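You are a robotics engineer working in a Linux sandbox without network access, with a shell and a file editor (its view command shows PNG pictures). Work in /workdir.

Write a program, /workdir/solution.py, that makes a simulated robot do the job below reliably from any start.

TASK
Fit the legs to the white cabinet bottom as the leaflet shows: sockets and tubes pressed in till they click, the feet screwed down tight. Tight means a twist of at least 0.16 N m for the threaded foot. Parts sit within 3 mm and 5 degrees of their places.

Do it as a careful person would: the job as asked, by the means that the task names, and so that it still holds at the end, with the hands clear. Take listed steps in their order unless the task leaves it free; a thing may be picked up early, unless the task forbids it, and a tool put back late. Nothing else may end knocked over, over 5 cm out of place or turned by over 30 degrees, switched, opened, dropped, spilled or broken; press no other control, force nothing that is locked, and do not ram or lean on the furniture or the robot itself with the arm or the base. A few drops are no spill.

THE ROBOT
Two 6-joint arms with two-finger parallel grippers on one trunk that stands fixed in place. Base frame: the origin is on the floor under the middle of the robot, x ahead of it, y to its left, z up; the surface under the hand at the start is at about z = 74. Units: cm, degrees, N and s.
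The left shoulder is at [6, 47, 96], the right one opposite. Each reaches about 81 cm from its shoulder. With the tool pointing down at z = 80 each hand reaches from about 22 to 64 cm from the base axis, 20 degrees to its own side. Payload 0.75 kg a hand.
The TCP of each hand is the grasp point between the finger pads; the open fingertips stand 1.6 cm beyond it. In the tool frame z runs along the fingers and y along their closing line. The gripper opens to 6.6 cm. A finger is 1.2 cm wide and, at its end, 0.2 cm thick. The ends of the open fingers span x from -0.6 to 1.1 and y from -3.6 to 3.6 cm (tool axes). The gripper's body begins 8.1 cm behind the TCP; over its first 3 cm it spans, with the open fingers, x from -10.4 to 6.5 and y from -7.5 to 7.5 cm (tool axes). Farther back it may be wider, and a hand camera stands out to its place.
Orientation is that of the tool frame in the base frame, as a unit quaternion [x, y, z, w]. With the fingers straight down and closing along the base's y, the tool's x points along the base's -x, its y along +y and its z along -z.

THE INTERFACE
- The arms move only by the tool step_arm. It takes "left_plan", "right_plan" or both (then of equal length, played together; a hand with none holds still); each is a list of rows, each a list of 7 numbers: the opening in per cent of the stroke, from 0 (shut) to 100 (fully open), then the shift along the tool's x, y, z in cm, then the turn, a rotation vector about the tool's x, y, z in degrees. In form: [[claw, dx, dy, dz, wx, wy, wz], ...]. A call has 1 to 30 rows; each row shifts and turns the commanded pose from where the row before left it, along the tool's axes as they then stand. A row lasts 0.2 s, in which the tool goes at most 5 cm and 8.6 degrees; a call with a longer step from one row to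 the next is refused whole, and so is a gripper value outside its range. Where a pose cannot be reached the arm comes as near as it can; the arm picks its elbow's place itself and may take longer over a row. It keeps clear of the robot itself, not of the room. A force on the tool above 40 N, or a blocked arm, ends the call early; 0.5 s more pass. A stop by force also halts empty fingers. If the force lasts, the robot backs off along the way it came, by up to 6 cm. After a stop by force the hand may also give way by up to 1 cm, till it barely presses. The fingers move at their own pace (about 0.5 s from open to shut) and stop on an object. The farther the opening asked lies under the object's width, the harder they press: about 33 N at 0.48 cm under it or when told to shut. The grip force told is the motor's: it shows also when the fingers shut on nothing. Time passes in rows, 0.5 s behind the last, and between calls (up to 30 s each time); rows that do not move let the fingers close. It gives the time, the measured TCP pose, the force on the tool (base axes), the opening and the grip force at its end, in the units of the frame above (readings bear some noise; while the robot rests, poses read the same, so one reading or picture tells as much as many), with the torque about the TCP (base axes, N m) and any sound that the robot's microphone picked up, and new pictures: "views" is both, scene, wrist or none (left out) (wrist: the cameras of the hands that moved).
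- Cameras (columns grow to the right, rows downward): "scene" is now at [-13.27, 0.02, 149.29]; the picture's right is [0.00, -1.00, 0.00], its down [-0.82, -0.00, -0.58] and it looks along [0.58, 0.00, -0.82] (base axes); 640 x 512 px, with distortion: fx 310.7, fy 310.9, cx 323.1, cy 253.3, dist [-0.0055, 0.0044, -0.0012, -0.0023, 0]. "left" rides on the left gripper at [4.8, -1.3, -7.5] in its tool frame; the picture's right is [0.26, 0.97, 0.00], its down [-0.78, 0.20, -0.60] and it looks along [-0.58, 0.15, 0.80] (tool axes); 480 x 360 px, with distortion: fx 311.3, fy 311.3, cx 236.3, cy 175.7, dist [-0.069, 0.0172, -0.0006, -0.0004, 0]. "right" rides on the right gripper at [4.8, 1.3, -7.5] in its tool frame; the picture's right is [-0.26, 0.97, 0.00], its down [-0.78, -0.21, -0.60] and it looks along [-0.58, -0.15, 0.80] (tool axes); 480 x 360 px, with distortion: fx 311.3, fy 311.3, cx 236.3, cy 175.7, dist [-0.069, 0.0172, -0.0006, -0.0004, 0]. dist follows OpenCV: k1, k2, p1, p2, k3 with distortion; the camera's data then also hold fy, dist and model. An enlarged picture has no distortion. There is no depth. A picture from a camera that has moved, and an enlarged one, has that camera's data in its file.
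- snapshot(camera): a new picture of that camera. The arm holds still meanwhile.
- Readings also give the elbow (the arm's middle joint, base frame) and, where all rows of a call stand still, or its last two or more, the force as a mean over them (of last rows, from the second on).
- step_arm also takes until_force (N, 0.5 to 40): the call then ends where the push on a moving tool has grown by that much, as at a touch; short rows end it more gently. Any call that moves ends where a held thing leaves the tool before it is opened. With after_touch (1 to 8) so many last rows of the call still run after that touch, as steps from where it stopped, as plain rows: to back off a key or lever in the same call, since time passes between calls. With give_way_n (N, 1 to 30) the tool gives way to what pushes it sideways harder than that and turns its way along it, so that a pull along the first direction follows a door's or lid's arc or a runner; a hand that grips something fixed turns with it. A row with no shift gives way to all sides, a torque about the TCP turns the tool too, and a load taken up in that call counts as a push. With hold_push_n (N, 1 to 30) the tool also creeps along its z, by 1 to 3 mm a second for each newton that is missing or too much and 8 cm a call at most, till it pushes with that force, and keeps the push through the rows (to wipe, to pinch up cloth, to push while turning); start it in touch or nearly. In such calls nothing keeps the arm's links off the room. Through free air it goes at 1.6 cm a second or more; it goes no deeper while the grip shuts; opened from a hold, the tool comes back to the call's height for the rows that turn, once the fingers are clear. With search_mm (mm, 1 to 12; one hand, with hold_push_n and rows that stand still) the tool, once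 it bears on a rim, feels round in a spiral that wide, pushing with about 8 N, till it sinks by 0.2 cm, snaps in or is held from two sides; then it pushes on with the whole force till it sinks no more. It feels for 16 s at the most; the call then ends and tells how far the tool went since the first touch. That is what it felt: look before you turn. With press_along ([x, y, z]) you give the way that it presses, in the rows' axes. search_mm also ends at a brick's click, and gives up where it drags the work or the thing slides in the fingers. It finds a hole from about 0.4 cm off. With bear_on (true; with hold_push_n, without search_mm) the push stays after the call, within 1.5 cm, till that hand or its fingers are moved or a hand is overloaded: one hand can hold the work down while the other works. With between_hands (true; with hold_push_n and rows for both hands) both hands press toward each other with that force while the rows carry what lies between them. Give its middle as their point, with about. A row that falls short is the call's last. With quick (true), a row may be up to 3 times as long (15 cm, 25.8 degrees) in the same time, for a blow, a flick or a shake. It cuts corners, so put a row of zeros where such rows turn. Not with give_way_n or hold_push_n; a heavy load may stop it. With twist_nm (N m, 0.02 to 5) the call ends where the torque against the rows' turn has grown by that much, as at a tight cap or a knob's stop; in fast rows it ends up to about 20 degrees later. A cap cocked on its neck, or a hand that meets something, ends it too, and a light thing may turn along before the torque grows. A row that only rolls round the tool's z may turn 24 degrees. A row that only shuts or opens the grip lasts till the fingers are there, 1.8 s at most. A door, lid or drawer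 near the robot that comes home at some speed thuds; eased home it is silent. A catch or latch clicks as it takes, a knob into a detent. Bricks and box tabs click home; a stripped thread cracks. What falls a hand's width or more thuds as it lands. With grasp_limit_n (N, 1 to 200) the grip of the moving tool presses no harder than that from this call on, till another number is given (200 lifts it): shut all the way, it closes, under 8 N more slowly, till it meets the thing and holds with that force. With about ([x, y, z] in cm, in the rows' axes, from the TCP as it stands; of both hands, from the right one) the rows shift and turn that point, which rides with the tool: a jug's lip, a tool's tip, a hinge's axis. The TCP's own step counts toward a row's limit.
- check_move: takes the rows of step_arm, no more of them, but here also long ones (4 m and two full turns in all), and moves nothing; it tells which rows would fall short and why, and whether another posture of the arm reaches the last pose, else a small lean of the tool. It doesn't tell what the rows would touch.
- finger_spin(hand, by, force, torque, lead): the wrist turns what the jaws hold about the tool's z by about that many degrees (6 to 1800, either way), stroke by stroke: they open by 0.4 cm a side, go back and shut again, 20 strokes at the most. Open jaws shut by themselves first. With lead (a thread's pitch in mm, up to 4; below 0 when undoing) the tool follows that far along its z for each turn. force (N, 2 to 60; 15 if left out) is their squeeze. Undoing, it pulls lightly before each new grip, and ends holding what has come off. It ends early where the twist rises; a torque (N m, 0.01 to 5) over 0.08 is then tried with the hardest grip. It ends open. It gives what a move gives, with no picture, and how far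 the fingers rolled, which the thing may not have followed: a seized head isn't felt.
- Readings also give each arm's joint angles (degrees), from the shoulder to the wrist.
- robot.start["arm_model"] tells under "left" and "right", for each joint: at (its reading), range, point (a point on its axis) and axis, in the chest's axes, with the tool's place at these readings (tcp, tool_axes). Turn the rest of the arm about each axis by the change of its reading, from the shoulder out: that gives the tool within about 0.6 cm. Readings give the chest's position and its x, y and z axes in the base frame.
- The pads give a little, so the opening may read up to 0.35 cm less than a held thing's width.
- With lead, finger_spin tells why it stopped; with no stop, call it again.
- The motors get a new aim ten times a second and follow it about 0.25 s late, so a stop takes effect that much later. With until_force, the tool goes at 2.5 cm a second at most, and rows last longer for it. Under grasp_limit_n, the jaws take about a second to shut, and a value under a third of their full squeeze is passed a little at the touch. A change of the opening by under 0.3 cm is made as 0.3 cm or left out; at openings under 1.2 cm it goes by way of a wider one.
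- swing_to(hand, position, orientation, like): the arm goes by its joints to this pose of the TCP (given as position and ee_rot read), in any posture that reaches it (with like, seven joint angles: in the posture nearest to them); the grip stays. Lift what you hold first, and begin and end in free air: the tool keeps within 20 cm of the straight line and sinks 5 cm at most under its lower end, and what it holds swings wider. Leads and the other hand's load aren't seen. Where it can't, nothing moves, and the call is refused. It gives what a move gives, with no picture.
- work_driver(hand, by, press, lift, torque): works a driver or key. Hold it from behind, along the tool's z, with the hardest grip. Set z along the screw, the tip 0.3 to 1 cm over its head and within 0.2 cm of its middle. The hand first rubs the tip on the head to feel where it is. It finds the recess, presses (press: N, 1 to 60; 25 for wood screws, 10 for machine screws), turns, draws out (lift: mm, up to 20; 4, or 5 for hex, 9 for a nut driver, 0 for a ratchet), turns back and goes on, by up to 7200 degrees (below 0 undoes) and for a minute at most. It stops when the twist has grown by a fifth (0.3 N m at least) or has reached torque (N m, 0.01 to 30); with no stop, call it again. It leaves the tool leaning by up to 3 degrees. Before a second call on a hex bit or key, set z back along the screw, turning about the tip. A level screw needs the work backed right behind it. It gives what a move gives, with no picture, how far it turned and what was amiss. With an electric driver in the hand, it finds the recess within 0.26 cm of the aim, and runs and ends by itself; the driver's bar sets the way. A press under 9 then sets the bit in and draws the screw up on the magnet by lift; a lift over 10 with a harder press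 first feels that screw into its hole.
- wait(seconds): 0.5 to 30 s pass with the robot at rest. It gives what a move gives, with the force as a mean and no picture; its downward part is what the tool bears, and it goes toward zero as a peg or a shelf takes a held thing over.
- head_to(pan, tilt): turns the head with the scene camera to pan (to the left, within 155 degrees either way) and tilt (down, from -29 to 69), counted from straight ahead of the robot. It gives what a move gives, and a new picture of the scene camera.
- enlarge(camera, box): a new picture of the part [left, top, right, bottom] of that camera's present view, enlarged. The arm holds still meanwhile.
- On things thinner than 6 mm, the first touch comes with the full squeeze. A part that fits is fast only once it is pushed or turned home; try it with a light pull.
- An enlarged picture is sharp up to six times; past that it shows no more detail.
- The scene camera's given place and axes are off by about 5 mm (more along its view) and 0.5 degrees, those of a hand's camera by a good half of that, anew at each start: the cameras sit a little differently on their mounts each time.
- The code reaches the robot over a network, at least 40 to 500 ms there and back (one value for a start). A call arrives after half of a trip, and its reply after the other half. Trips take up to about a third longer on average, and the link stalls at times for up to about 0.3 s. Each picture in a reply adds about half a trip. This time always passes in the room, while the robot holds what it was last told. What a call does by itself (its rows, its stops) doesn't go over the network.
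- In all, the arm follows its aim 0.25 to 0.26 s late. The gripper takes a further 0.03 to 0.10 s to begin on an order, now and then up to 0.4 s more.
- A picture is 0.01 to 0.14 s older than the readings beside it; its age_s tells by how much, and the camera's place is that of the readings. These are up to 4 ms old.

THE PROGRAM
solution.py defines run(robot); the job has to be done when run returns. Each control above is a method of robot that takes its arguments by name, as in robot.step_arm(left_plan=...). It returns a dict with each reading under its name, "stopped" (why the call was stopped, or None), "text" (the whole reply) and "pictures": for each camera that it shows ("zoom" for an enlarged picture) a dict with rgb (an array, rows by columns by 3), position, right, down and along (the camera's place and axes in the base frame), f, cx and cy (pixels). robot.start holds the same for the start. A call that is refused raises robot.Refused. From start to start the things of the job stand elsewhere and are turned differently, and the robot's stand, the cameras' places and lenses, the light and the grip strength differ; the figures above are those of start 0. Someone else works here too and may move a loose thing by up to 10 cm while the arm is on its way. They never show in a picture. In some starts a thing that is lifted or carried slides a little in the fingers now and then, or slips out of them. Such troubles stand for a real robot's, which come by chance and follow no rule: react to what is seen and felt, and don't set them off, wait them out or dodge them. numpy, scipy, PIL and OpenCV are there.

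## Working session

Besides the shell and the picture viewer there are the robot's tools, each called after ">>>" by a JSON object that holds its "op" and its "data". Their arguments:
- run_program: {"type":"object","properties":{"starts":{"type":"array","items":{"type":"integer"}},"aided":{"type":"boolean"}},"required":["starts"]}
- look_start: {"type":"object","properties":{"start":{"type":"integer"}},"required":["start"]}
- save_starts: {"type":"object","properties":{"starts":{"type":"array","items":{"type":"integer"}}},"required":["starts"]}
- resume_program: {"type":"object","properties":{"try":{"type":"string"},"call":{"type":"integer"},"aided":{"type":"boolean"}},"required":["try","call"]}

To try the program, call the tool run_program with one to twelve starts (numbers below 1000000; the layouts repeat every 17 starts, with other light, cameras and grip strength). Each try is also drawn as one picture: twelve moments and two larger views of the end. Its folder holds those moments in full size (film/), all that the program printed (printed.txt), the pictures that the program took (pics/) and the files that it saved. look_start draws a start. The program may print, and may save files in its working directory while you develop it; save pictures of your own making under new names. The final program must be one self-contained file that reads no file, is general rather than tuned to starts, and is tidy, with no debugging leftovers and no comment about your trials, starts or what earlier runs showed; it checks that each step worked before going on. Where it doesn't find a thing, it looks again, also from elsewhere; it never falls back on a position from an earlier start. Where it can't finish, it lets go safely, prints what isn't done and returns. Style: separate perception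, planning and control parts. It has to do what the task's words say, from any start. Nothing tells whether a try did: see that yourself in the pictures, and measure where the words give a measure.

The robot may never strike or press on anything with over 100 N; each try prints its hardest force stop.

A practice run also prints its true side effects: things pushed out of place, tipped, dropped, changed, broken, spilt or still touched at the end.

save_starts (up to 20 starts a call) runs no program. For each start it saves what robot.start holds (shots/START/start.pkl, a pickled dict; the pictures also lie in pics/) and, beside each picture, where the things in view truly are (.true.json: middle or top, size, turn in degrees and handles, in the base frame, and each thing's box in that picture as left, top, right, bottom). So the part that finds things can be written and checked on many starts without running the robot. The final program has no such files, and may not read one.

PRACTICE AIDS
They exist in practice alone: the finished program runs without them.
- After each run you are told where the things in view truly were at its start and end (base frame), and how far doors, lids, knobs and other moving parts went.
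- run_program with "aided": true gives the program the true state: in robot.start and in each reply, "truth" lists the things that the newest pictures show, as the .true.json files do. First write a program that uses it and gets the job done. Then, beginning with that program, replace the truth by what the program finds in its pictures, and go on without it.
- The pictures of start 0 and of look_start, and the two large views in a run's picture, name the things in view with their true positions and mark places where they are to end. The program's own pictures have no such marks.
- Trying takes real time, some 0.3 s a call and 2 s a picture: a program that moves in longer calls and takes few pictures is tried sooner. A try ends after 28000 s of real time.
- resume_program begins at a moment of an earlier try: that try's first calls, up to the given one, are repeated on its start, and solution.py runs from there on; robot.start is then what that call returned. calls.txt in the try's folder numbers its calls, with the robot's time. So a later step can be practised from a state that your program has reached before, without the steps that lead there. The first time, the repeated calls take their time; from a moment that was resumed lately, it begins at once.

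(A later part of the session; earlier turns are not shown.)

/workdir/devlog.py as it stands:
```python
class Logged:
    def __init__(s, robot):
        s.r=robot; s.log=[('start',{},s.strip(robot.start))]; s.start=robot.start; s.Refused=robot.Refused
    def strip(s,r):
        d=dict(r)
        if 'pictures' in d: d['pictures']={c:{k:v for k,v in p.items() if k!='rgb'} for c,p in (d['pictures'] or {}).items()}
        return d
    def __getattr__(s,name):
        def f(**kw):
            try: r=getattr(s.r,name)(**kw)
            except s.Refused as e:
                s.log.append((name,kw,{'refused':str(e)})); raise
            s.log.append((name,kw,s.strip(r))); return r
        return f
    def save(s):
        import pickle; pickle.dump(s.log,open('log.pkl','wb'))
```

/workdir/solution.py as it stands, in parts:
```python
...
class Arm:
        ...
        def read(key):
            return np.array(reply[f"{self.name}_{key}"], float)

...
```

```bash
            print(f"foot {len(SITES) - self.world.missing(kind)} is tight")
        else:
            pick = self.fitter.take_hold(site, kind)
            self.press_home(pick.arm, pick.opening)

    def put_panel_back(self):
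        """Pushes the panel, by the tube that has no foot yet, to where it lay."""
        site = self.world.open_sites(FOOT)[0]
        pick = self.fitter.take_hold(site, TUBE)
        self.fitter.slide_panel(pick.arm, site, self.planner.home_place(pick.arm, pick.arm.tool))
        self.fitter.let_go(pick.arm, pick.opening)

    def clear_hands(self):
        """Sets down what the hands hold, and takes them away from the table."""
        for arm in self.arms:
            for _ in range(3):
                try:
                    if arm.load:
                        kind = arm.load.kind
                        stages = self.planner.stages(kind, [], False) + self.planner.stages(kind, [], True)
                        place = self.planner.best_place(arm, kind, arm.load.pose, stages)
                        if place.target:
                            self.fitter.put_down(arm, place)
                        else:
                            self.fitter.let_go(arm, STROKE)
                    elif arm.opening == 0 and arm.gap > 1:
                        self.fitter.let_go(arm, arm.gap + 1.2)
                    self.fitter.park(arm)
                    break
                except Setback as why:
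                    print(why)

    def do(self, kind):
        """Fits all the parts of one kind; False if that did not work."""
        world, pushes = self.world, 0
        for _ in range(self.ROUNDS):
            try:
                astray = length(world.panel.middle - world.home[:3, 3]) > 3
                if self.loose:
                    self.fasten()
                elif not world.missing(kind):
                    return True
                elif kind is FOOT and world.missing(kind) == 1 and astray and pushes < 3:
                    pushes += 1
                    self.put_panel_back()
                else:
                    self.bring(kind)
            except Setback as why:
                print(why)
                setback()  #DEV
            self.clear_hands()
            self.eyes.survey()
        return False

    def report(self):
        for kind in KINDS:
            left = self.world.missing(kind) + bool(self.loose and self.world.legs[self.loose][-1] is kind)
            if left:
                print(f"not done: {left} of the {kind.name} parts")


def run(robot):
    job = Job(robot)
    if not job.prepare():
        print("not done: the cabinet bottom was not found")
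    elif all(job.do(kind) for kind in KINDS):
        print("all four legs are fitted")
    else:
        job.report()
E
python3 - <<'E'
s=open('/workdir/src/00_base.py').read()
s=s.replace("import dataclass, field","import dataclass, field, replace")
open('/workdir/src/00_base.py','w').write(s)
s=open('/workdir/src/40_plan.py').read()
s=s.replace('''def openings(kind):''','''def aligned(T, thing):
    """The pose T, turned about its axis as the part is now, so far as the part's shape allows."""
    M = inverse(T) @ thing.pose
    about = np.degrees(np.arctan2(M[1, 0] - M[0, 1], M[0, 0] + M[1, 1]))
    return T @ turn("z", about if thing.kind.round else 180 * round(about / 180))


def openings(kind):''')
s=s.replace('''    def viewpoints(self''','''    def beside(self, arm, tool):
        """The tool pose drawn back from where the camera looks, so that the load does not hide what is under it."""
        balls = np.vstack([hand_balls(arm.gap), np.c_[arm.load.corners, np.zeros(len(arm.load.corners))]])
        away = unit((tool @ arm.cal.mount() - tool @ arm.load.pose)[:3, 3] * (1, 1, 0))
        for distance in (3.0, 2.0, 1.0):
            shifted = shift(-distance * away) @ tool
            if strain(arm, shifted) < strain(arm, tool) + 4 and room(shifted, balls, self.world.things()) > 1.2:
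                return shifted
        return tool

    def aside(self, arm):
        """A posture over the table in which the arm does not hide the panel from the scene camera."""
        spot = np.array([38.0, np.sign(arm.kin.shoulder[1]) * 38, 97.0])
        return np.r_[arm.cal.joints(shift(spot) @ turn("y", 180))[:5], arm.q[5]]

    def viewpoints(self''')
open('/workdir/src/40_plan.py','w').write(s)
E
cat > devhead.py <<'E'
import pickle, time, traceback
np.set_printoptions(precision=2, suppress=True, linewidth=200)
DEV = dict(robot=None, trace=[], setbacks=0, n=0)
def now():
    for _, _, r in DEV['robot'].log[::-1]:
        if 'time' in r: return r['time']
def say(*a):
    if DEV['robot']: DEV.setdefault('out', open('dev.txt', 'a')).write(f"{len(DEV['robot'].log)-1:4d} {now():6.0f} " + ' '.join(map(str, a)) + '\n'); DEV['out'].flush()
_print = print
def print(*a): say('##', *a); _print(*a)
def setback():
    DEV['setbacks'] += 1
    if DEV['setbacks'] > MAX_SETBACKS: raise SystemExit('too many setbacks')
def trace(label, picture=None, things=(), screens=(), **data):
    if not DEV['robot']: return
    n = len(DEV['robot'].log) - 1
    DEV['trace'].append(dict(n=n, label=label, camera=picture and picture.camera, things=[(t.kind and t.kind.name, t.pose) for t in things],
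                             screens=[(t.kind.name if t.kind else 'panel' if t.shape is PANEL else 'board' if t.shape is BOARD else t.shape.corners, t.pose) for t in screens], **data))
_run = run
def run(robot):
    DEV['robot'] = robot = Logged(robot); t0 = time.time()
    try: _run(robot)
    except SystemExit as e: print(e)
    except Exception: print(traceback.format_exc())
    finally:
        robot.save(); pickle.dump(DEV['trace'], open('trace.pkl', 'wb')); print('real', round(time.time() - t0), 'sim', now())
E
cat > build.py <<'E'
"""python3 build.py            : the plain solution.py from src/
python3 build.py dev N [files] : with logging, giving up after N setbacks"""
import glob,sys
parts=[open(f).read() for f in sorted(glob.glob('/workdir/src/[0-9]*.py'))]
text='\n\n\n'.join(p.strip('\n') for p in parts)+'\n'
if len(sys.argv)>1:
    text+=f'\nMAX_SETBACKS={sys.argv[2]}\n'+open('/workdir/devlog.py').read()+'\n'+''.join(open(f).read()+'\n' for f in sys.argv[3:])+open('/workdir/devhead.py').read()
else:
    text=''.join(l for l in text.splitlines(True) if not l.rstrip().endswith('#DEV'))
open('/workdir/solution.py','w').write(text)
E
sed -i 's/^from mont import mont/from mont import mont\ndef say(*a): print(*a)\ndef trace(*a,**k): pass/' dev.py
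python3 - <<'E'
from dev import *
for i in (17,23,33):
    W,arms=offline(RUNS[i]); PL=Planner(W,arms)
    for a in arms:
        t0=time.time(); v=np.array(PL.viewpoints(a,9)); print(a.name,round(time.time()-t0,1),PL.aside(a)); 
        if i==17: print(np.c_[v,a.cal.tool(v)[:,:3,3],lean(a.cal.tool(v))].round(0))
E
```

```text
left 0.1 [ 15.73  -2.39 110.36  -0.    72.03  61.41]
[[  39.   38.   53.    0.   88.  -51.   47.   13.   95.    0.]
 [  22.    8.  110.  -25.   31. -139.   52.   33.   95.   36.]
 [  -6.   13.   94.    8.   73.  -98.   47.   48.   95.    8.]
 [  34.   22.   89.  -37.   76.  -74.   49.   32.   95.   36.]
 [  63.   53.   30.  -23.  109.   -4.   36.    3.   95.   25.]
 [  41.   -3.  115.   -6.   62.   43.   33.   26.   95.    8.]
 [   9.   42.   55.   34.   97.   69.   54.   28.   95.   36.]
 [  13.   10.  107.   20.   30.  149.   53.   33.   95.   36.]
 [  41.   46.   47.   14.   54.  156.   54.    0.   95.   36.]]
right 0.1 [ 15.7   -2.41 110.37  -0.    72.04  49.69]
[[  54.   36.   58.   -0.   86.   24.   37.   -5.   95.    0.]
 [  34.   23.   82.  -18.   55.  164.   53.  -22.   95.   25.]
 [  13.   10.  107.   20.   30.  148.   53.  -33.   95.   36.]
 [   6.   28.   78.   38.   73.   85.   54.  -30.   95.   36.]
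 [  13.   56.   28.   28.  121.   52.   52.  -28.   95.   36.]
 [  21.  -13.  126.    2.   59.  -10.   34.  -36.   95.    8.]
 [  30.   12.  103.  -40.   52.  -98.   50.  -33.   95.   36.]
 [   7.   46.   39.    0.   95. -143.   61.  -40.   95.    0.]
 [  -3.   15.   94.   18.   51. -164.   55.  -44.   95.   25.]]
left 0.1 [ 15.69  -2.38 110.33  -0.    72.05 -24.5 ]
right 0.1 [ 15.73  -2.38 110.34  -0.    72.04  25.64]
left 0.1 [ 15.71  -2.39 110.3   -0.    72.09  61.14]
right 0.1 [ 15.71  -2.4  110.3   -0.    72.1   39.88]
```

```bash
cd /workdir && python3 build.py dev 3 && python3 -c "import ast;ast.parse(open('solution.py').read())"
```

```text
(no output)
```

>>> {"op": "run_program", "data": {"starts": [0,1,3,6], "aided": true}}

```text
start 0: the program ran to its end; ended at 1223 s after 746 calls; force stops 0; side effects: legs foot3 is still touched; picture: runs/020_start0/film.png
truly, at the start (base frame, cm): drilled cabinet bottom middle [51.0, 0.0, 74.9], turned -90.0 degrees; leg socket middle [50.4, 44.4, 76.6], turned -75.0 degrees; leg socket middle [50.5, 25.9, 77.4], turned -90.0 degrees; leg socket middle [63.3, 44.5, 76.0], turned -16.0 degrees; leg socket middle [49.6, 17.8, 75.8], turned 26.0 degrees; leg tube middle [59.5, 35.5, 78.9], turned -90.0 degrees; leg tube middle [59.4, -24.8, 78.9], turned -88.0 degrees; leg tube middle [59.5, 26.5, 78.9], turned -90.0 degrees; leg tube middle [52.0, -16.0, 75.8], turned 93.0 degrees; threaded foot middle [50.4, -24.5, 76.6], turned -88.0 degrees; threaded foot middle [46.9, -42.9, 75.5], turned 140.0 degrees; threaded foot middle [41.9, -24.8, 76.6], turned -88.0 degrees; threaded foot middle [55.4, -42.3, 75.5], turned 112.0 degrees; foot board middle [51.1, -29.6, 75.3], turned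 -88.0 degrees; socket board middle [51.0, 31.0, 75.3], turned -90.0 degrees
truly, at the end (base frame, cm): drilled cabinet bottom middle [40.2, -2.6, 74.9], turned -88.0 degrees; leg socket middle [48.4, -11.3, 76.6], turned 92.0 degrees; leg socket middle [32.1, 6.1, 76.6], turned -88.0 degrees; leg socket middle [47.7, 6.7, 76.6], turned 92.0 degrees; leg socket middle [32.8, -11.9, 76.6], turned -87.0 degrees; leg tube middle [47.7, 6.7, 80.3], turned -118.0 degrees; leg tube middle [48.4, -11.3, 80.3], turned -41.0 degrees; leg tube middle [32.8, -11.9, 80.3], turned -177.0 degrees; leg tube middle [32.1, 6.1, 80.3], turned -165.0 degrees; threaded foot middle [50.4, -24.5, 76.6], turned -88.0 degrees; threaded foot middle [47.7, 6.7, 84.3], turned -137.0 degrees; threaded foot middle [41.9, -24.8, 76.6], turned -88.0 degrees; threaded foot middle [48.3, -11.5, 86.3], turned -176.0 degrees; foot board middle [51.1, -29.6, 75.3], turned -88.0 degrees; leaflet middle [80.4, 13.6, 87.3], turned -103.0 degrees; socket board middle [51.0, 31.0, 75.3], turned -90.0 degrees
socket 1 clicked home
socket 2 clicked home
socket 3 clicked home
socket 4 clicked home
tube 1 clicked home
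tube 2 clicked home
tube 3 clicked home
tube 4 clicked home
the foot did not go in
the foot did not go in
foot 1 is tight
the foot did not go in
the foot did not go in
too many setbacks
real 1932 sim 1223.0

start 1: the program ran to its end; ended at 1288 s after 757 calls; force stops 1, the hardest at 40 N; side effects: legs foot1 is still touched; picture: runs/020_start1/film.png
truly, at the start (base frame, cm): drilled cabinet bottom middle [46.0, -5.0, 74.9], turned -90.0 degrees; leg socket middle [40.8, 32.0, 77.4], turned -93.0 degrees; leg socket middle [52.5, 40.9, 75.8], turned 130.0 degrees; leg socket middle [32.4, 32.5, 77.4], turned -93.0 degrees; leg socket middle [31.8, 22.3, 77.4], turned -93.0 degrees; leg tube middle [54.9, 13.3, 75.8], turned -13.0 degrees; leg tube middle [62.8, -23.7, 75.8], turned 48.0 degrees; leg tube middle [36.4, 14.2, 75.8], turned -72.0 degrees; leg tube middle [46.3, -22.8, 75.8], turned 116.0 degrees; threaded foot middle [45.5, -30.9, 76.6], turned -90.0 degrees; threaded foot middle [56.5, -49.0, 75.5], turned -88.0 degrees; threaded foot middle [37.0, -30.9, 76.6], turned -90.0 degrees; threaded foot middle [37.7, -48.9, 75.8], turned -9.0 degrees; socket board middle [41.1, 26.9, 75.3], turned -93.0 degrees; foot board middle [46.0, -36.0, 75.3], turned -90.0 degrees; leaflet middle [76.5, 6.0, 87.3], turned -79.0 degrees
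truly, at the end (base frame, cm): drilled cabinet bottom middle [36.2, -5.1, 74.9], turned -80.0 degrees; leg socket middle [26.9, 2.4, 76.6], turned -80.0 degrees; leg socket middle [30.0, -15.4, 76.7], turned 100.0 degrees; leg socket middle [45.4, -12.6, 76.6], turned -80.0 degrees; leg socket middle [42.3, 5.1, 76.6], turned -80.0 degrees; leg tube middle [45.4, -12.6, 80.3], turned -50.0 degrees; leg tube middle [26.9, 2.4, 80.3], turned -95.0 degrees; leg tube middle [30.0, -15.4, 80.4], turned 174.0 degrees; leg tube middle [42.3, 5.1, 80.3], turned 176.0 degrees; threaded foot middle [45.5, -30.9, 76.6], turned -90.0 degrees; threaded foot middle [45.5, -12.4, 86.8], turned 168.0 degrees; threaded foot middle [37.0, -30.9, 76.6], turned -90.0 degrees; threaded foot middle [37.7, -48.9, 75.8], turned -9.0 degrees; foot board middle [46.0, -36.0, 75.3], turned -90.0 degrees; leaflet middle [76.5, 6.0, 87.3], turned -79.0 degrees; socket board middle [41.1, 26.9, 75.3], turned -93.0 degrees
socket 1 clicked home
socket 2 clicked home
socket 3 clicked home
socket 4 clicked home
the left hand did not get hold of the tube
tube 1 clicked home
tube 2 clicked home
tube 3 clicked home
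tube 4 clicked home
the foot did not go in
the foot did not go in
the foot did not go in
too many setbacks
real 1933 sim 1287.6

start 3: the program ran to its end; ended at 652 s after 335 calls; force stops 2, the hardest at 49 N; side effects: none; picture: runs/020_start3/film.png
truly, at the start (base frame, cm): drilled cabinet bottom middle [43.7, 1.6, 74.9], turned 1.0 degrees; leg socket middle [59.8, 22.9, 75.8], turned 23.0 degrees; leg socket middle [50.4, 21.7, 75.8], turned -162.0 degrees; leg socket middle [52.0, 51.1, 75.8], turned -78.0 degrees; leg socket middle [35.6, 21.5, 75.8], turned 44.0 degrees; leg tube middle [55.7, 41.0, 78.9], turned -88.0 degrees; leg tube middle [56.0, -22.6, 78.9], turned -91.0 degrees; leg tube middle [58.6, 48.3, 75.8], turned -104.0 degrees; leg tube middle [54.8, -39.3, 75.8], turned 177.0 degrees; threaded foot middle [47.0, -21.9, 76.6], turned -91.0 degrees; threaded foot middle [33.0, -40.0, 75.8], turned 163.0 degrees; threaded foot middle [41.5, -14.0, 75.8], turned -91.0 degrees; threaded foot middle [42.5, -39.1, 75.8], turned -84.0 degrees; foot board middle [47.4, -27.0, 75.3], turned -91.0 degrees
truly, at the end (base frame, cm): drilled cabinet bottom middle [37.6, 1.6, 74.9], turned 4.0 degrees; leg socket middle [33.2, -6.9, 78.1], turned 9.0 degrees; leg socket middle [47.2, -5.4, 76.6], turned -176.0 degrees; leg socket middle [46.0, 10.1, 76.6], turned -176.0 degrees; leg socket middle [28.0, 8.7, 76.6], turned 5.0 degrees; leg tube middle [55.7, 41.0, 78.9], turned -88.0 degrees; leg tube middle [56.0, -22.6, 78.9], turned -91.0 degrees; leg tube middle [58.6, 48.3, 75.8], turned -104.0 degrees; leg tube middle [54.8, -39.3, 75.8], turned 177.0 degrees; threaded foot middle [47.0, -21.9, 76.6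], turned -91.0 degrees; threaded foot middle [33.0, -40.0, 75.8], turned 163.0 degrees; threaded foot middle [41.5, -14.0, 75.8], turned -91.0 degrees; threaded foot middle [42.5, -39.1, 75.8], turned -84.0 degrees; foot board middle [47.4, -27.0, 75.3], turned -91.0 degrees; socket board middle [47.3, 36.1, 75.3], turned -88.0 degrees
socket 1 clicked home
socket 2 clicked home
socket 3 clicked home
the socket did not go in
the right arm was stopped: stopped in row 5 (right hand): the force on the tool passed its limit at 49 N (the readings are from after the stop); the commanded pose is now the measured one
the right hand did not get hold of the socket
the right hand did not get hold of the socket
too many setbacks
real 1004 sim 652.4

start 6: the program ran to its end; ended at 1159 s after 681 calls; force stops 1, the hardest at 40 N; side effects: legs foot1 is still touched; picture: runs/020_start6/film.png
truly, at the start (base frame, cm): drilled cabinet bottom middle [54.4, -9.8, 74.9], turned -4.0 degrees; leg socket middle [58.6, 41.9, 76.3], turned 1.0 degrees; leg socket middle [60.6, 12.3, 75.8], turned 4.0 degrees; leg socket middle [44.4, 38.8, 75.8], turned 1.0 degrees; leg socket middle [67.7, 11.4, 75.8], turned 137.0 degrees; leg tube middle [46.2, 13.3, 75.9], turned -70.0 degrees; leg tube middle [59.8, -48.9, 75.8], turned -9.0 degrees; leg tube middle [64.5, 21.5, 78.9], turned -90.0 degrees; leg tube middle [64.5, -40.5, 78.9], turned -90.0 degrees; threaded foot middle [55.5, -30.9, 76.6], turned -90.0 degrees; threaded foot middle [55.5, -41.1, 76.6], turned -90.0 degrees; threaded foot middle [43.0, -48.6, 75.5], turned 65.0 degrees; threaded foot middle [47.0, -41.1, 76.6], turned -90.0 degrees; foot board middle [56.0, -36.0, 75.3],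 turned -90.0 degrees; socket board middle [56.0, 26.0, 75.3], turned -90.0 degrees
truly, at the end (base frame, cm): drilled cabinet bottom middle [47.2, -12.9, 74.9], turned 9.0 degrees; leg socket middle [57.3, -19.3, 76.6], turned -171.0 degrees; leg socket middle [54.9, -3.9, 76.6], turned 8.0 degrees; leg socket middle [37.1, -6.6, 76.6], turned -171.0 degrees; leg socket middle [39.5, -22.0, 76.6], turned -172.0 degrees; leg tube middle [39.5, -22.0, 80.3], turned 23.0 degrees; leg tube middle [37.1, -6.6, 80.3], turned -60.0 degrees; leg tube middle [57.3, -19.3, 80.3], turned -137.0 degrees; leg tube middle [54.9, -3.9, 80.3], turned -65.0 degrees; threaded foot middle [55.5, -30.9, 76.6], turned -90.0 degrees; threaded foot middle [51.7, -3.2, 87.4], turned 142.0 degrees; threaded foot middle [42.2, -14.2, 77.6], turned 23.0 degrees; threaded foot middle [47.0, -41.1, 76.6], turned -90.0 degrees; socket board middle [56.0, 26.0, 75.3], turned -90.0 degrees; foot board middle [56.0, -36.0, 75.3], turned -90.0 degrees; leaflet middle [87.9, -1.6, 87.3], turned -82.0 degrees
socket 1 clicked home
socket 2 clicked home
socket 3 clicked home
socket 4 clicked home
the tube did not go in
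tube 1 clicked home
tube 2 clicked home
tube 3 clicked home
tube 4 clicked home
the foot did not go in
the right arm was stopped: stopped in row 2 (right hand): the force on the tool passed its limit at 40 N (the readings are from after the stop); the commanded pose is now the measured one
the foot cannot be put in as it is held
too many setbacks
real 1741 sim 1159.1
```

```bash
cd /workdir && ls runs/020_start0 && sed -n 1,75p runs/020_start0/dev.txt | cut -c1-170
```

```text
calls.txt
dev.txt
film
film.png
log.pkl
pics
printed.txt
solution.py
trace.pkl
  10     32    view 0.87 n 478 miss [-0.54 -0.2  -0.14 -0.32 -2.59  1.71]
  12     36    view 0.60 n 253 miss [ 0.14  0.33 -0.   -0.04  0.01 -0.22]
  14     41    view 0.79 n 464 miss [ 0.08 -0.02  0.08  0.02  0.02  0.04]
  16     45    view 0.74 n 199 miss [ 0.07 -0.04  0.02  0.11  0.07  0.03]
  18     51    view 0.77 n 259 miss [ 0.01  0.13  0.01 -0.16 -0.05 -0.05]
  20     54    view 0.69 n 200 miss [-0.11  0.18 -0.05  0.12 -0.11 -0.37]
  22     60    view 0.62 n 257 miss [ 0.03 -0.09  0.04  0.14 -0.16  0.02]
  24     64    view 0.92 n 295 miss [-0.   -0.01  0.02  0.03 -0.1   0.1 ]
  26     68    view 0.78 n 444 miss [ 0.06 -0.09  0.16  0.2  -0.07 -0.06]
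  31     75    slab 1.80 moved [ 0. -0.  0.  0.  0.  0.]
  31     75 left cal [ 0.42  0.08 -0.13 -1.37 -2.32  2.16 -0.5   0.41  0.11  0.15  0.1  -0.13 -0.26 -0.01  0.04 -0.04 -0.  ]
  33     85    view 0.85 n 407 miss [-0.06  0.73 -0.27  0.03 -1.53  1.76]
  35     91    view 0.92 n 323 miss [ 0.16  0.16  0.05 -0.46 -0.55 -0.19]
  37     95    view 0.79 n 241 miss [ 0.21 -0.05  0.09  0.06  0.18  0.09]
  39     99    view 0.72 n 217 miss [ 0.06  0.06  0.04 -0.03  0.06 -0.01]
  41    103    view 0.78 n 322 miss [ 0.02 -0.12  0.03  0.06  0.    0.08]
  43    110    view 0.57 n 195 miss [-0.02  0.05  0.   -0.15 -0.03 -0.14]
  45    112    view 0.69 n 335 miss [ 0.06 -0.01  0.07 -0.08  0.16  0.03]
  47    116    view 0.77 n 352 miss [ 0.06  0.04  0.1  -0.02 -0.07  0.1 ]
  49    120    view 0.92 n 325 miss [ 0.   -0.01 -0.04  0.03 -0.05 -0.05]
  55    129    slab 1.80 moved [-0.  0.  0.  0.  0.  0.]
  55    129 right cal [ 0.43  0.13 -0.03 -1.45 -0.94 -1.33  0.    0.6   0.09 -0.14 -0.02  0.14  0.1   0.05 -0.3   0.01 -0.02]
  55    129 socket at [50.83 26.41 77.45] tilt 0 to (9.0, 7.8) by left cost 0.0
  58    140    part 0.77 at [50.8  26.4  77.41] tilt 0 off [-0.03 -0.02 -0.04]
  58    140    pick cost 0.0 lean 0 roll [0. 0. 0.] opening 6.0
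  60    143    at grasp [ 0.02  0.13  0.09 -0.08 -0.07  0.13] F [ 2.5 -1.6  3.7]
  63    147    held 0.80 gap 4.08 moved [ 0.16  0.02 -0.02 -0.3   0.07 -0.05]
  67    152    held 0.81 gap 4.08 moved [-0.   -0.   -0.    0.07 -0.08  0.03]
  67    152    panel 0.75 moved [-0.04 -0.    0.   -0.    0.   -0.21]
  67    152    place (9.0, 7.8) cost 0.0
  70    155    held 0.82 gap 4.06 moved [-0.   -0.    0.19  0.17 -0.09 -6.6 ]
  70    155    panel 0.74 moved [ 0.01 -0.01 -0.01  0.   -0.    0.06]
  70    155    hover [ 0.09 -0.13  1.62] [-0.   -0.38  6.43] bias [-0.05  0.08  0.  ]
  71    158    near [-0.14  0.02  1.19]
  72    159    probe [-0.04  0.06  0.59] F [-7.2  6.9  2.7]
  73    160    in [ 0.06 -0.01  0.17] F [-2.1  1.6  3.7]
  74    161    press 6 [0.08 0.38 2.8 ] F [-0.6  0.9 11.4]
  75    162    press 12 [0.07 0.42 2.76] F [ 7.6 -7.5 18.2]
  76    163    press 17 [0.05 0.45 2.76] F [ 2.5 -4.1 20.4]
  77    164    press 21 [0.04 0.46 2.77] F [-0.7  0.5 21.3]
  78    165    ! snap None
  78    165    press 25 [0.04 0.47 2.66] F [ 2.2 -3.9 21.6]
  79    166 ## socket 1 clicked home
  80    169    slide [ 0.57  0.45 -0.28  0.13 -0.22  1.31] F [10.3 -9.3 -6.6]
  81    170    slide [-0.36 -0.01 -0.26  0.33  0.3   0.71] F [-0.6  3.5 -9.7]
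  86    177    panel 0.83 moved [-0.03 -0.05  0.02  0.07  0.06  8.6 ]
  87    178    height 0.76 miss [ 0. -0.  0.] tilt 0.4
  92    184    slab 1.84 moved [ 0.07  0.07  0.01 -0.07 -0.07  0.21]
  92    184 socket at [50.69 44.84 76.63] tilt 15 to (-9.0, -7.8) by left cost 7.8
  94    193    part 0.79 at [50.7  44.88 76.61] tilt 15 off [ 0.01  0.05 -0.02]
  94    193    pick cost 7.9 lean 5 roll [0. 0. 0.] opening 6.0
  96    196    at grasp [-0.    0.06  0.11 -0.17 -0.15 -0.09] F [2.2 0.1 3.1]
  99    200    held 0.78 gap 3.97 moved [ 0.    0.03  0.08 -0.22 -0.22 -0.32]
  99    200    place [38.  0. 77.] cost 7.8
 103    208    held 0.75 gap 3.97 moved [ 0.    0.   -0.   -0.05 -0.06 -0.04]
 105    210    put [-0.07 -0.05 -0.01 -0.2   0.08  0.34] F [ 2.1 -5.8  9. ]
 113    222    slab 1.77 moved [-0. -0.  0.  0.  0. -0.]
 113    222 socket at [37.95 -0.1  77.76] tilt 0 to (-9.0, -7.8) by right cost 0.8
 116    235    part 0.76 at [37.94 -0.1  77.75] tilt 0 off [-0.01 -0.   -0.  ]
 116    235    pick cost 0.8 lean 10 roll [0. 0. 0.] opening 6.0
 118    238    at grasp [-0.12 -0.08 -0.12 -0.21  0.1   0.07] F [-0.5 -1.1  3.7]
 121    242    held 0.75 gap 4.08 moved [ 0.03 -0.   -0.21  0.09 -0.17 -0.15]
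 123    248    held 0.72 gap 4.08 moved [ 0.    0.    0.   -0.1   0.03 -0.01]
 123    248    panel 0.81 moved [-0.04 -0.05 -0.02  0.01  0.03 -0.09]
 123    248    place (-9.0, -7.8) cost 0.7
 126    251    held 0.71 gap 4.08 moved [ 0.   -0.   -0.   -0.01  0.02 -0.02]
 126    251    panel 0.80 moved [ 0.   -0.01  0.   -0.    0.    0.08]
 126    251    hover [-0.18 -0.17  1.45] [-0.41  0.29  0.19] bias [0.11 0.13 0.  ]
 127    252    near [0.09 0.2  1.3 ]
 128    253    probe [0.17 0.3  1.19] F [ 1.4  1.8 12.3]
 131    256    held 0.71 gap 4.08 moved [ 0.01 -0.   -0.01 -0.01  0.59  0.01]
 131    256    panel 0.80 moved [ 0.02  0.02  0.01  0.   -0.    0.01]
 131    256    hover [-0.23 -0.07  1.22] [-0.43  0.79  0.1 ] bias [ 0.13 -0.03  0.  ]
 132    257    near [ 0.04 -0.09  1.11]
 133    259    probe [-0.06 -0.1   0.38] F [-9.7 -8.3  2.8]
```

```bash
cd /workdir && grep -n "foot" runs/020_start0/dev.txt | cut -c1-150; awk '/foot at/{c++} c==1' runs/020_start0/dev.txt | head -42 | cut -c1-150
```

```text
251: 398    680 foot at [ 47.27 -42.46  75.57] tilt 2 to (-9.0, -7.8) by right cost 0.8
299: 450    748 ## the foot did not go in
303: 465    767 foot at [40.13  0.17 77.38] tilt 3 to (-9.0, -7.8) by right cost 0.7
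351: 516    842 ## the foot did not go in
355: 530    863 foot at [39.42  0.21 77.73] tilt 36 to (9.0, -7.8) by left cost 2.1
425: 625   1060 ## foot 1 is tight
427: 630   1066 foot at [ 55.76 -41.84  75.56] tilt 2 to (-9.0, -7.8) by right cost 0.7
475: 681   1134 ## the foot did not go in
479: 695   1152 foot at [40.   -9.68 77.36] tilt 2 to (-9.0, -7.8) by right cost 0.3
527: 746   1223 ## the foot did not go in
 398    680 foot at [ 47.27 -42.46  75.57] tilt 2 to (-9.0, -7.8) by right cost 0.8
 401    691    part 0.65 at [ 47.27 -42.59  75.82] tilt 0 off [-0.   -0.13  0.25]
 401    691    pick cost 0.9 lean 10 roll [0. 0. 0.] opening 6.6
 403    694    at grasp [-0.09  0.03  0.09 -0.15 -0.06  0.23] F [ 3.4 -0.9  3.7]
 406    698    held 0.68 gap 4.85 moved [ 0.11  0.02  0.1   0.27 -0.01 -0.12]
 409    704    held 0.69 gap 4.85 moved [ 0.01  0.    0.01 -0.06 -0.01  0.03]
 409    704    panel 0.79 moved [-0.02 -0.04 -0.04 -0.01 -0.01 -0.03]
 409    704    place (-9.0, -7.8) cost 0.4
 412    707    held 0.69 gap 4.85 moved [ 0.01  0.   -0.01 -0.02  0.15  0.01]
 412    707    panel 0.70 moved [ 0.02  0.    0.02 -0.02  0.05 -0.07]
 412    707    hover [-0.08 -0.03  2.02] [-0.05 -0.09  0.  ] bias [0.04 0.01 0.  ]
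 413    708    near [-0.08 -0.01  1.76]
 414    710    probe [ 0.   -0.03  1.39] F [ 5.6  5.2 16. ]
 417    712    held 0.69 gap 4.85 moved [ 0.01 -0.   -0.01  0.18 -0.25 -0.08]
 417    712    panel 0.70 moved [ 0.04 -0.41  0.02 -0.03  0.05 -0.26]
 417    712    hover [-0.07  0.35  1.79] [ 0.08 -0.06 -0.  ] bias [0.04 0.01 0.  ]
 418    713    near [ 0.14 -0.    1.75]
 419    714    probe [ 0.08 -0.04  1.38] F [12.1  9.4  5.8]
 422    717    held 0.69 gap 4.85 moved [-0.02  0.    0.01 -0.05 -0.34  0.02]
 422    717    panel 0.71 moved [ 0.05 -0.24 -0.01 -0.02  0.04 -0.06]
 422    717    hover [-0.06  0.39  1.98] [ 0.42 -0.14 -0.  ] bias [ 0.04 -0.04  0.  ]
 423    718    near [ 0.09 -0.07  1.77]
 424    720    probe [ 0.02 -0.05  1.36] F [ 5.   5.2 16.3]
 427    723    held 0.69 gap 4.85 moved [ 0.02 -0.    0.01  0.25 -0.44 -0.11]
 427    723    panel 0.44 moved [ 0.15 -0.31 -0.11  0.03  0.08 -0.06]
 427    723    hover [-0.08  0.3   2.02] [ 0.31 -0.5  -0.  ] bias [-0.02  0.01  0.  ]
 428    724    near [-0.12  0.19  1.88]
 429    725    probe [0.01 0.27 1.86] F [ 5.7  5.8 18.6]
 432    728    held 0.68 gap 4.85 moved [-0.   -0.    0.    0.02 -0.07 -0.01]
 432    728    panel 0.71 moved [-0.05 -0.2   0.04 -0.05 -0.03 -0.16]
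 432    728    hover [0.15 0.1  2.63] [ 0.18 -0.66  0.  ] bias [-0.09 -0.06  0.  ]
 433    730    near [-0.15  0.    1.75]
 434    731    probe [-0.06 -0.06  1.44] F [-15.2 -11.    7.1]
 437    734    held 0.69 gap 4.85 moved [ 0.01  0.   -0.01  0.01 -0.43 -0.01]
 437    734    panel 0.70 moved [-0.11 -0.38  0.02 -0.01 -0.02 -0.27]
 437    734    hover [-0.13  0.24  1.86] [ 0.33  0.19 -0.  ] bias [0.09 0.05 0.  ]
 438    735    near [0.09 0.15 1.82]
 439    736    probe [0.19 0.19 1.8 ] F [ 6.1  5.  17. ]
 442    739    held 0.69 gap 4.85 moved [-0.   -0.    0.   -0.01 -0.09  0.  ]
 442    739    panel 0.69 moved [ 0.01 -0.01  0.02 -0.02 -0.01 -0.1 ]
 442    739    hover [ 0.   -0.01  2.19] [ 0.13 -0.3   0.  ] bias [-0.   -0.01  0.  ]
 443    740    near [-0.04 -0.04  1.61]
```

```bash
cd /workdir && sed -n 355,426p runs/020_start0/dev.txt | cut -c1-150; for s in 1 6; do grep -h "probe\| in \[\|##" runs/020_start$s/dev.txt | cut -c12-75 | tr -s ' ' | tr '\n' ';'; echo; done
```

```text
 530    863 foot at [39.42  0.21 77.73] tilt 36 to (9.0, -7.8) by left cost 2.1
 533    883    part 0.65 at [39.62  0.08 78.01] tilt 46 off [ 0.2  -0.13  0.27]
 533    883    pick cost 3.8 lean 26 roll [0. 0. 0.] opening 6.6
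 535    886    at grasp [ 0.02 -0.11  0.05 -0.29  0.22  0.19] F [-7.4 13.4  3. ]
 538    890    held 0.68 gap 4.8 moved [ 0.02 -0.03  0.34  0.27 -6.01  0.29]
 542    897    held 0.61 gap 4.8 moved [-0.   -0.01 -0.03  0.41 -1.06  0.51]
 542    897    panel 0.75 moved [-0.02  0.    0.04  0.   -0.03 -0.04]
 542    897    place (9.0, -7.8) cost 3.0
 545    900    held 0.63 gap 4.8 moved [ 0.01 -0.01 -0.03  0.48  0.14  0.62]
 545    900    panel 0.74 moved [-0.01  0.   -0.01  0.02 -0.   -0.02]
 545    900    hover [ 0.25 -0.05  2.32] [-0.59 -1.12 -0.  ] bias [-0.17  0.06  0.  ]
 546    902    near [-0.18  0.17  1.82]
 547    904    probe [0.03 0.06 1.46] F [10.  -2.9 13.3]
 550    906    held 0.61 gap 4.8 moved [ 0.01 -0.    0.    0.06  0.14  0.08]
 550    906    panel 0.76 moved [-0.25  0.19  0.02  0.01  0.    0.54]
 550    906    hover [ 0.19 -0.16  2.42] [-0.4  -0.26 -0.  ] bias [-0.15 -0.01  0.  ]
 551    908    near [-0.14  0.13  1.76]
 552    909    probe [-0.09  0.12  1.45] F [-1.8  4.3 10.7]
 555    912    held 0.61 gap 4.8 moved [-0.01  0.    0.01 -0.08 -0.23 -0.1 ]
 555    912    panel 0.74 moved [-0.35  0.29 -0.    0.02 -0.02  0.79]
 555    912    hover [ 0.18 -0.28  2.13] [0.32 0.07 0.  ] bias [ 0.03 -0.09  0.  ]
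 556    913    near [ 0.02 -0.08  1.74]
 557    914    probe [ 0.08 -0.02  1.43] F [ 5.1 -1.8 14.7]
 560    917    held 0.61 gap 4.8 moved [-0.02 -0.01 -0.01  0.12 -0.87  0.14]
 560    917    panel 0.74 moved [-0.18  0.15  0.    0.   -0.    0.43]
 560    917    hover [ 0.21 -0.11  2.44] [ 0.68 -0.95 -0.  ] bias [-0.01 -0.11  0.  ]
 561    918    near [-0.12 -0.04  1.76]
 562    919    probe [ 0.14 -0.03  1.44] F [-4.1  3.3  5.9]
 565    922    held 0.61 gap 4.8 moved [-0.01  0.   -0.01 -0.03 -0.07 -0.04]
 565    922    panel 0.76 moved [-0.14  0.08  0.01 -0.02  0.    0.39]
 565    922    hover [ 0.06 -0.16  2.09] [0.14 0.1  0.  ] bias [-0.03 -0.05  0.  ]
 566    923    near [-0.06 -0.02  1.59]
 567    924    probe [-0.01  0.02  1.43] F [ 7.5 -2.4 13.5]
 570    927    held 0.61 gap 4.8 moved [-0.01 -0.01 -0.02  0.21 -0.02  0.29]
 570    927    panel 0.75 moved [-0.26  0.11  0.01 -0.01  0.01  0.51]
 570    927    hover [ 0.27 -0.33  2.33] [-0.33 -0.66 -0.  ] bias [-0.04  0.1   0.  ]
 571    928    near [-0.11  0.11  1.64]
 572    930    probe [-0.07  0.14  1.44] F [ 6.5 -2.1 11.8]
 575    933    held 0.60 gap 4.79 moved [-0.03 -0.01  0.01  0.08 -0.44  0.09]
 575    933    panel 0.74 moved [-0.15  0.24  0.21  0.09  0.16  0.63]
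 575    933    hover [ 0.09 -0.12  1.5 ] [ 0.59 -0.45 -0.  ] bias [ 0.06 -0.05  0.  ]
 576    934    near [-0.01 -0.05  1.58]
 577    935    probe [0.11 0.03 1.21] F [1.3 1.7 8.4]
 578    936    in [0.1  0.03 1.21] F [11.9 -5.1 10.4]
 583    944    panel 0.60 moved [ 0.03  0.07 -0.32  0.27  0.14 -0.1 ]
 584    946    height 0.71 miss [-0.05 -0.04  1.58] tilt 0.5
 587    955    turn 0 miss [-0.01  0.22 -0.42  0.39  0.39  0.51] torque [0.15 0.1  0.06] F [-1.4  2.5 -1.6]
 588    960    turn 20 miss [-0.26  0.01 -0.4   0.32  0.5   0.23] torque [-0.03 -0.24  0.12] F [ 9.6 -8.9 -1.2]
 589    966    turn 40 miss [-0.19  0.15 -0.34  0.2   0.39  0.24] torque [ 0.   -0.06  0.04] F [-0.2 -1.9 -8.2]
 590    967    turn 60 miss [-0.13  0.1  -0.16  0.22  0.26  0.2 ] torque [-0.07 -0.09  0.07] F [-11.9   8.9  -9.3]
 590    967    stroke 305 total 305
 594    979    panel 0.52 moved [ 0.16 -0.01  0.08  0.09 -0.35 -0.32]
 597    987    turn 0 miss [-0.07  0.04  0.13 -0.15 -0.2   0.35] torque [-0.14 -0.1   0.01] F [-13.2  12.4   0.4]
 598    992    turn 20 miss [ 0.02  0.16  0.07 -0.12 -0.13  0.29] torque [-0.11 -0.27  0.05] F [ 0.2  1.3 -2.3]
 599    996    turn 40 miss [-0.12  0.19  0.07 -0.13  0.02  0.43] torque [-0.15 -0.19  0.07] F [-3.9  4.1 -7.7]
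 600    996    turn 60 miss [-0.13  0.18  0.07  0.08 -0.06  0.3 ] torque [-0.28  0.1   0.08] F [-11.8  12.    2.1]
 600    996    stroke 305 total 610
 604   1008    panel 0.43 moved [-0.02 -0.03  0.14 -0.2   0.03 -0.04]
 607   1016    turn 0 miss [-0.19  0.06 -0.1   0.04  0.27  0.28] torque [-0.06  0.03  0.05] F [-11.5   8.    0.4]
 608   1020    turn 20 miss [ 0.2   0.39 -0.11  0.34 -0.36  0.56] torque [0.08 0.19 0.06] F [ 8.5 -5.4  0.4]
 609   1025    turn 40 miss [ 0.08  0.19 -0.13 -0.29 -0.28  0.69] torque [-0.11 -0.01  0.02] F [11.2 -8.  -4.9]
 610   1025    turn 60 miss [ 0.08  0.18 -0.11 -0.31 -0.27  0.48] torque [0.1  0.1  0.07] F [-0.9  2.7  1.9]
 610   1025    stroke 305 total 915
 614   1037    panel 0.44 moved [-0.03  0.02  0.06 -0.19 -0.15 -0.23]
 617   1045    turn 0 miss [-0.21  0.02 -0.07 -0.12  0.24  0.42] torque [-0.26 -0.11  0.08] F [-16.4  14.2  -0.5]
 618   1050    ! None stopped in row 15 (left hand): the torque grew by the amount asked; the commanded pose is now the measured one
 618   1050    turn 20 miss [ 0.16  0.23 -0.2  -0.08 -0.19 21.18] torque [-0.15 -0.18 -0.26] F [-8.7  8.8 -3.6]
 618   1050    stroke 180 total 1095
 620   1052    tighten gone 0.52 torque [-0.16  0.05  0.36]
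 625   1060    height 0.68 miss [ 0.22 -0.05  0.37] tilt 1.3
 625   1060 ## foot 1 is tight
 630   1066    slab 1.86 moved [ 0.12  0.03 -0.19 -0.09  0.19  0.08]
 probe [0.01 0.12 0.46] F [-0.8 1.1 4.1]; in [0.02 0.12 0.1 ] F [ 1.1 -2. 4.6]; ## socket 1 clicked home; probe [ 0.07 -0.02 0.57] F [ 2.6 -2.3 4.3]; in [0.01 0.06 0.1 ] F [-3.2 4.5 3.3]; ## socket 2 clicked home; probe [0.09 0.05 0.58] F [-7.3 -7.1 2.6]; in [0.16 0.11 0.26] F [0.9 0.8 4.2]; ## socket 3 clicked home; probe [ 0.14 -0.56 1.18] F [ 3.9 -10.6 9.3]; probe [ 0.1 -0.11 0.99] F [-4.9 12.1 8.4]; probe [-0.1 0.13 0.45] F [-4.7 17.9 1.9]; in [-0.07 0.05 0.11] F [-1.6 5.1 2.2]; ## socket 4 clicked home; ## the left hand did not get hold of the tube; probe [ 0.03 -0.02 1.52] F [ 1.8 -2.3 4.3]; in [-0.05 -0.03 0.1 ] F [ 3. -1.6 5.8]; ## tube 1 clicked home; probe [-0.06 0.18 2.18] F [ 7.5 8.3 15.1]; probe [ 0.03 -0.02 1.55] F [2.4 3.1 4. ]; in [ 0. -0.04 0.08] F [2.2 2.6 6.8]; ## tube 2 clicked home; probe [ 0.14 -0.12 2.26] F [ 0.8 -0.9 19.2]; probe [-0.03 0.04 1.6 ] F [ 0.1 -2.9 3.5]; in [-0.01 0.05 0.06] F [ 1. -2.2 8.1]; ## tube 3 clicked home; probe [-0.13 -0.07 1.52] F [0.9 0.3 3.6]; in [-0.13 -0.07 0.21] F [ 0. -0.7 10.3]; ## tube 4 clicked home; probe [ 0.04 -0.08 1.44] F [ 7.4 12.6 8. ]; probe [-0.02 -0.08 1.41] F [ 5.6 11.2 13.5]; probe [ 0.05 -0.06 1.43] F [ 6.1 11. 15.2]; probe [0.06 0.01 1.43] F [ 2.9 8. 16.7]; probe [0.17 0.02 1.57] F [ 1.8 0.9 14. ]; probe [ 0.11 -0.03 1.45] F [ 4.5 8.1 15.5]; probe [-0.02 -0.08 1.55] F [ 4.9 9.1 15.9]; probe [ 0.04 -0.07 1.47] F [ 5.8 9.5 14. ]; ## the foot did not go in; probe [-0.06 0.08 1.4 ] F [ 8.9 -11. 9.5]; probe [ 0.01 -0. 1.44] F [ 9.7 -12.4 3.8]; probe [-0.01 0.1 1.4 ] F [ 3.4 -5.1 13.8]; probe [0.04 0.04 1.4 ] F [ 0. -2. 13.7]; probe [-0.11 0.1 1.38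] F [ 4.5 -5.8 11.9]; probe [ 0.05 -0.11 1.86] F [ 5.2 -3.3 20. ]; probe [0.02 0.02 1.36] F [ 4.6 -4.6 15.9]; probe [-0.03 -0.01 1.37] F [ 1.7 -2.7 10.8]; ## the foot did not go in; probe [ 0. -0.03 1.34] F [ 2.2 1.4 11.1]; probe [ 0.04 -0.1 1.56] F [-0.1 -0.1 9.9]; probe [-0.04 0.11 1.43] F [ 1.2 2. 12.3]; probe [-0.12 -0.15 1.43] F [ 3.1 -1. 16.7]; probe [ 0.04 -0.01 1.42] F [ 3.6 1.6 12.3]; probe [-0.04 -0.11 1.43] F [ 4.4 2.8 14.2]; probe [-0.09 -0.02 1.44] F [ 3.6 1.7 15.9]; probe [-0.02 0.03 1.47] F [ 4.1 1.4 14.5]; ## the foot did not go in; ## too many setbacks; ## real 1933 sim 1287.6;
 probe [ 0.02 -0.26 1.17] F [-5.3 5.8 9.6]; probe [-0.07 0.02 0.53] F [-12.8 16.2 1.6]; in [-0.05 -0. 0.09] F [ 4.9 -6.2 6.2]; ## socket 1 clicked home; probe [-0.05 -0.02 0.46] F [-13.6 -13.1 2.2]; in [0.02 0.05 0.35] F [-1.6 -1.7 2.4]; ## socket 2 clicked home; probe [-0.02 -0.04 0.28] F [1.6 1. 2.8]; in [ 0.05 -0.04 0.17] F [3.6 2.6 8.2]; ## socket 3 clicked home; probe [0.02 0.03 0.52] F [1.7 1.9 3.5]; in [0.03 0.02 0.09] F [1.8 1.3 3.6]; ## socket 4 clicked home; probe [0.1 0.02 2.11] F [-5.9 -3.6 9.8]; probe [0. 0.31 2.13] F [9.3 4.6 7.3]; probe [0.23 0.01 2.1 ] F [-11.5 -8.2 6.6]; probe [-0.22 0.09 2.12] F [-7.4 -4.7 8.6]; probe [0.22 0.23 2.14] F [-8.4 -6.8 6.4]; probe [0.04 0.41 2.15] F [ 8.1 6.1 12.1]; probe [0.25 0.33 2.14] F [ 1.1 -1.8 9.3]; probe [0.25 0.15 2.11] F [-0.1 -2.7 10.2]; ## the tube did not go in; probe [-0.14 0.08 1.21] F [-5.1 -4.8 2.2]; in [-0.12 0.09 0.14] F [-0.5 -0.9 6.6]; ## tube 1 clicked home; probe [-0.04 0. 1.53] F [4.2 0.4 4. ]; in [0.03 0.06 0.13] F [2.9 1.2 9.1]; ## tube 2 clicked home; probe [-0.03 0.02 0.94] F [ 7.9 -12.1 1.8]; in [-0.03 -0.04 0.12] F [ 6.3 -10. 11.7]; ## tube 3 clicked home; probe [-0.02 0.06 1.7 ] F [-4.2 -3.4 5.8]; in [0.01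 0.06 0.06] F [3.8 0.7 5.8]; ## tube 4 clicked home; probe [-0.13 -0.01 1.5 ] F [-11.9 -9.7 7.8]; probe [0.03 0.01 1.45] F [-14.7 -12.5 4. ]; probe [0.08 0.07 1.42] F [-1.8 -1.9 11.6]; probe [-0.07 -0. 1.44] F [-4.8 -6.5 7.6]; probe [ 0.08 -0. 1.43] F [16.6 10.3 1.6]; probe [0.03 0.07 1.43] F [ 6.7 4. 12.7]; probe [0.05 0.07 1.46] F [ 1.4 -2.3 12.2]; probe [0.07 0.02 1.44] F [ 5.9 3. 14.7]; ## the foot did not go in; probe [-0.04 -0.02 1.46] F [-8.2 -6.3 8.1]; probe [0.07 0.14 1.37] F [-3.2 -3.5 7.4]; probe [0.03 0.04 1.63] F [-1.2 -2.1 9.4]; ## the right arm was stopped: stopped in row 2 (right hand): th; ## the foot cannot be put in as it is held; ## too many setbacks; ## real 1741 sim 1159.1;
```

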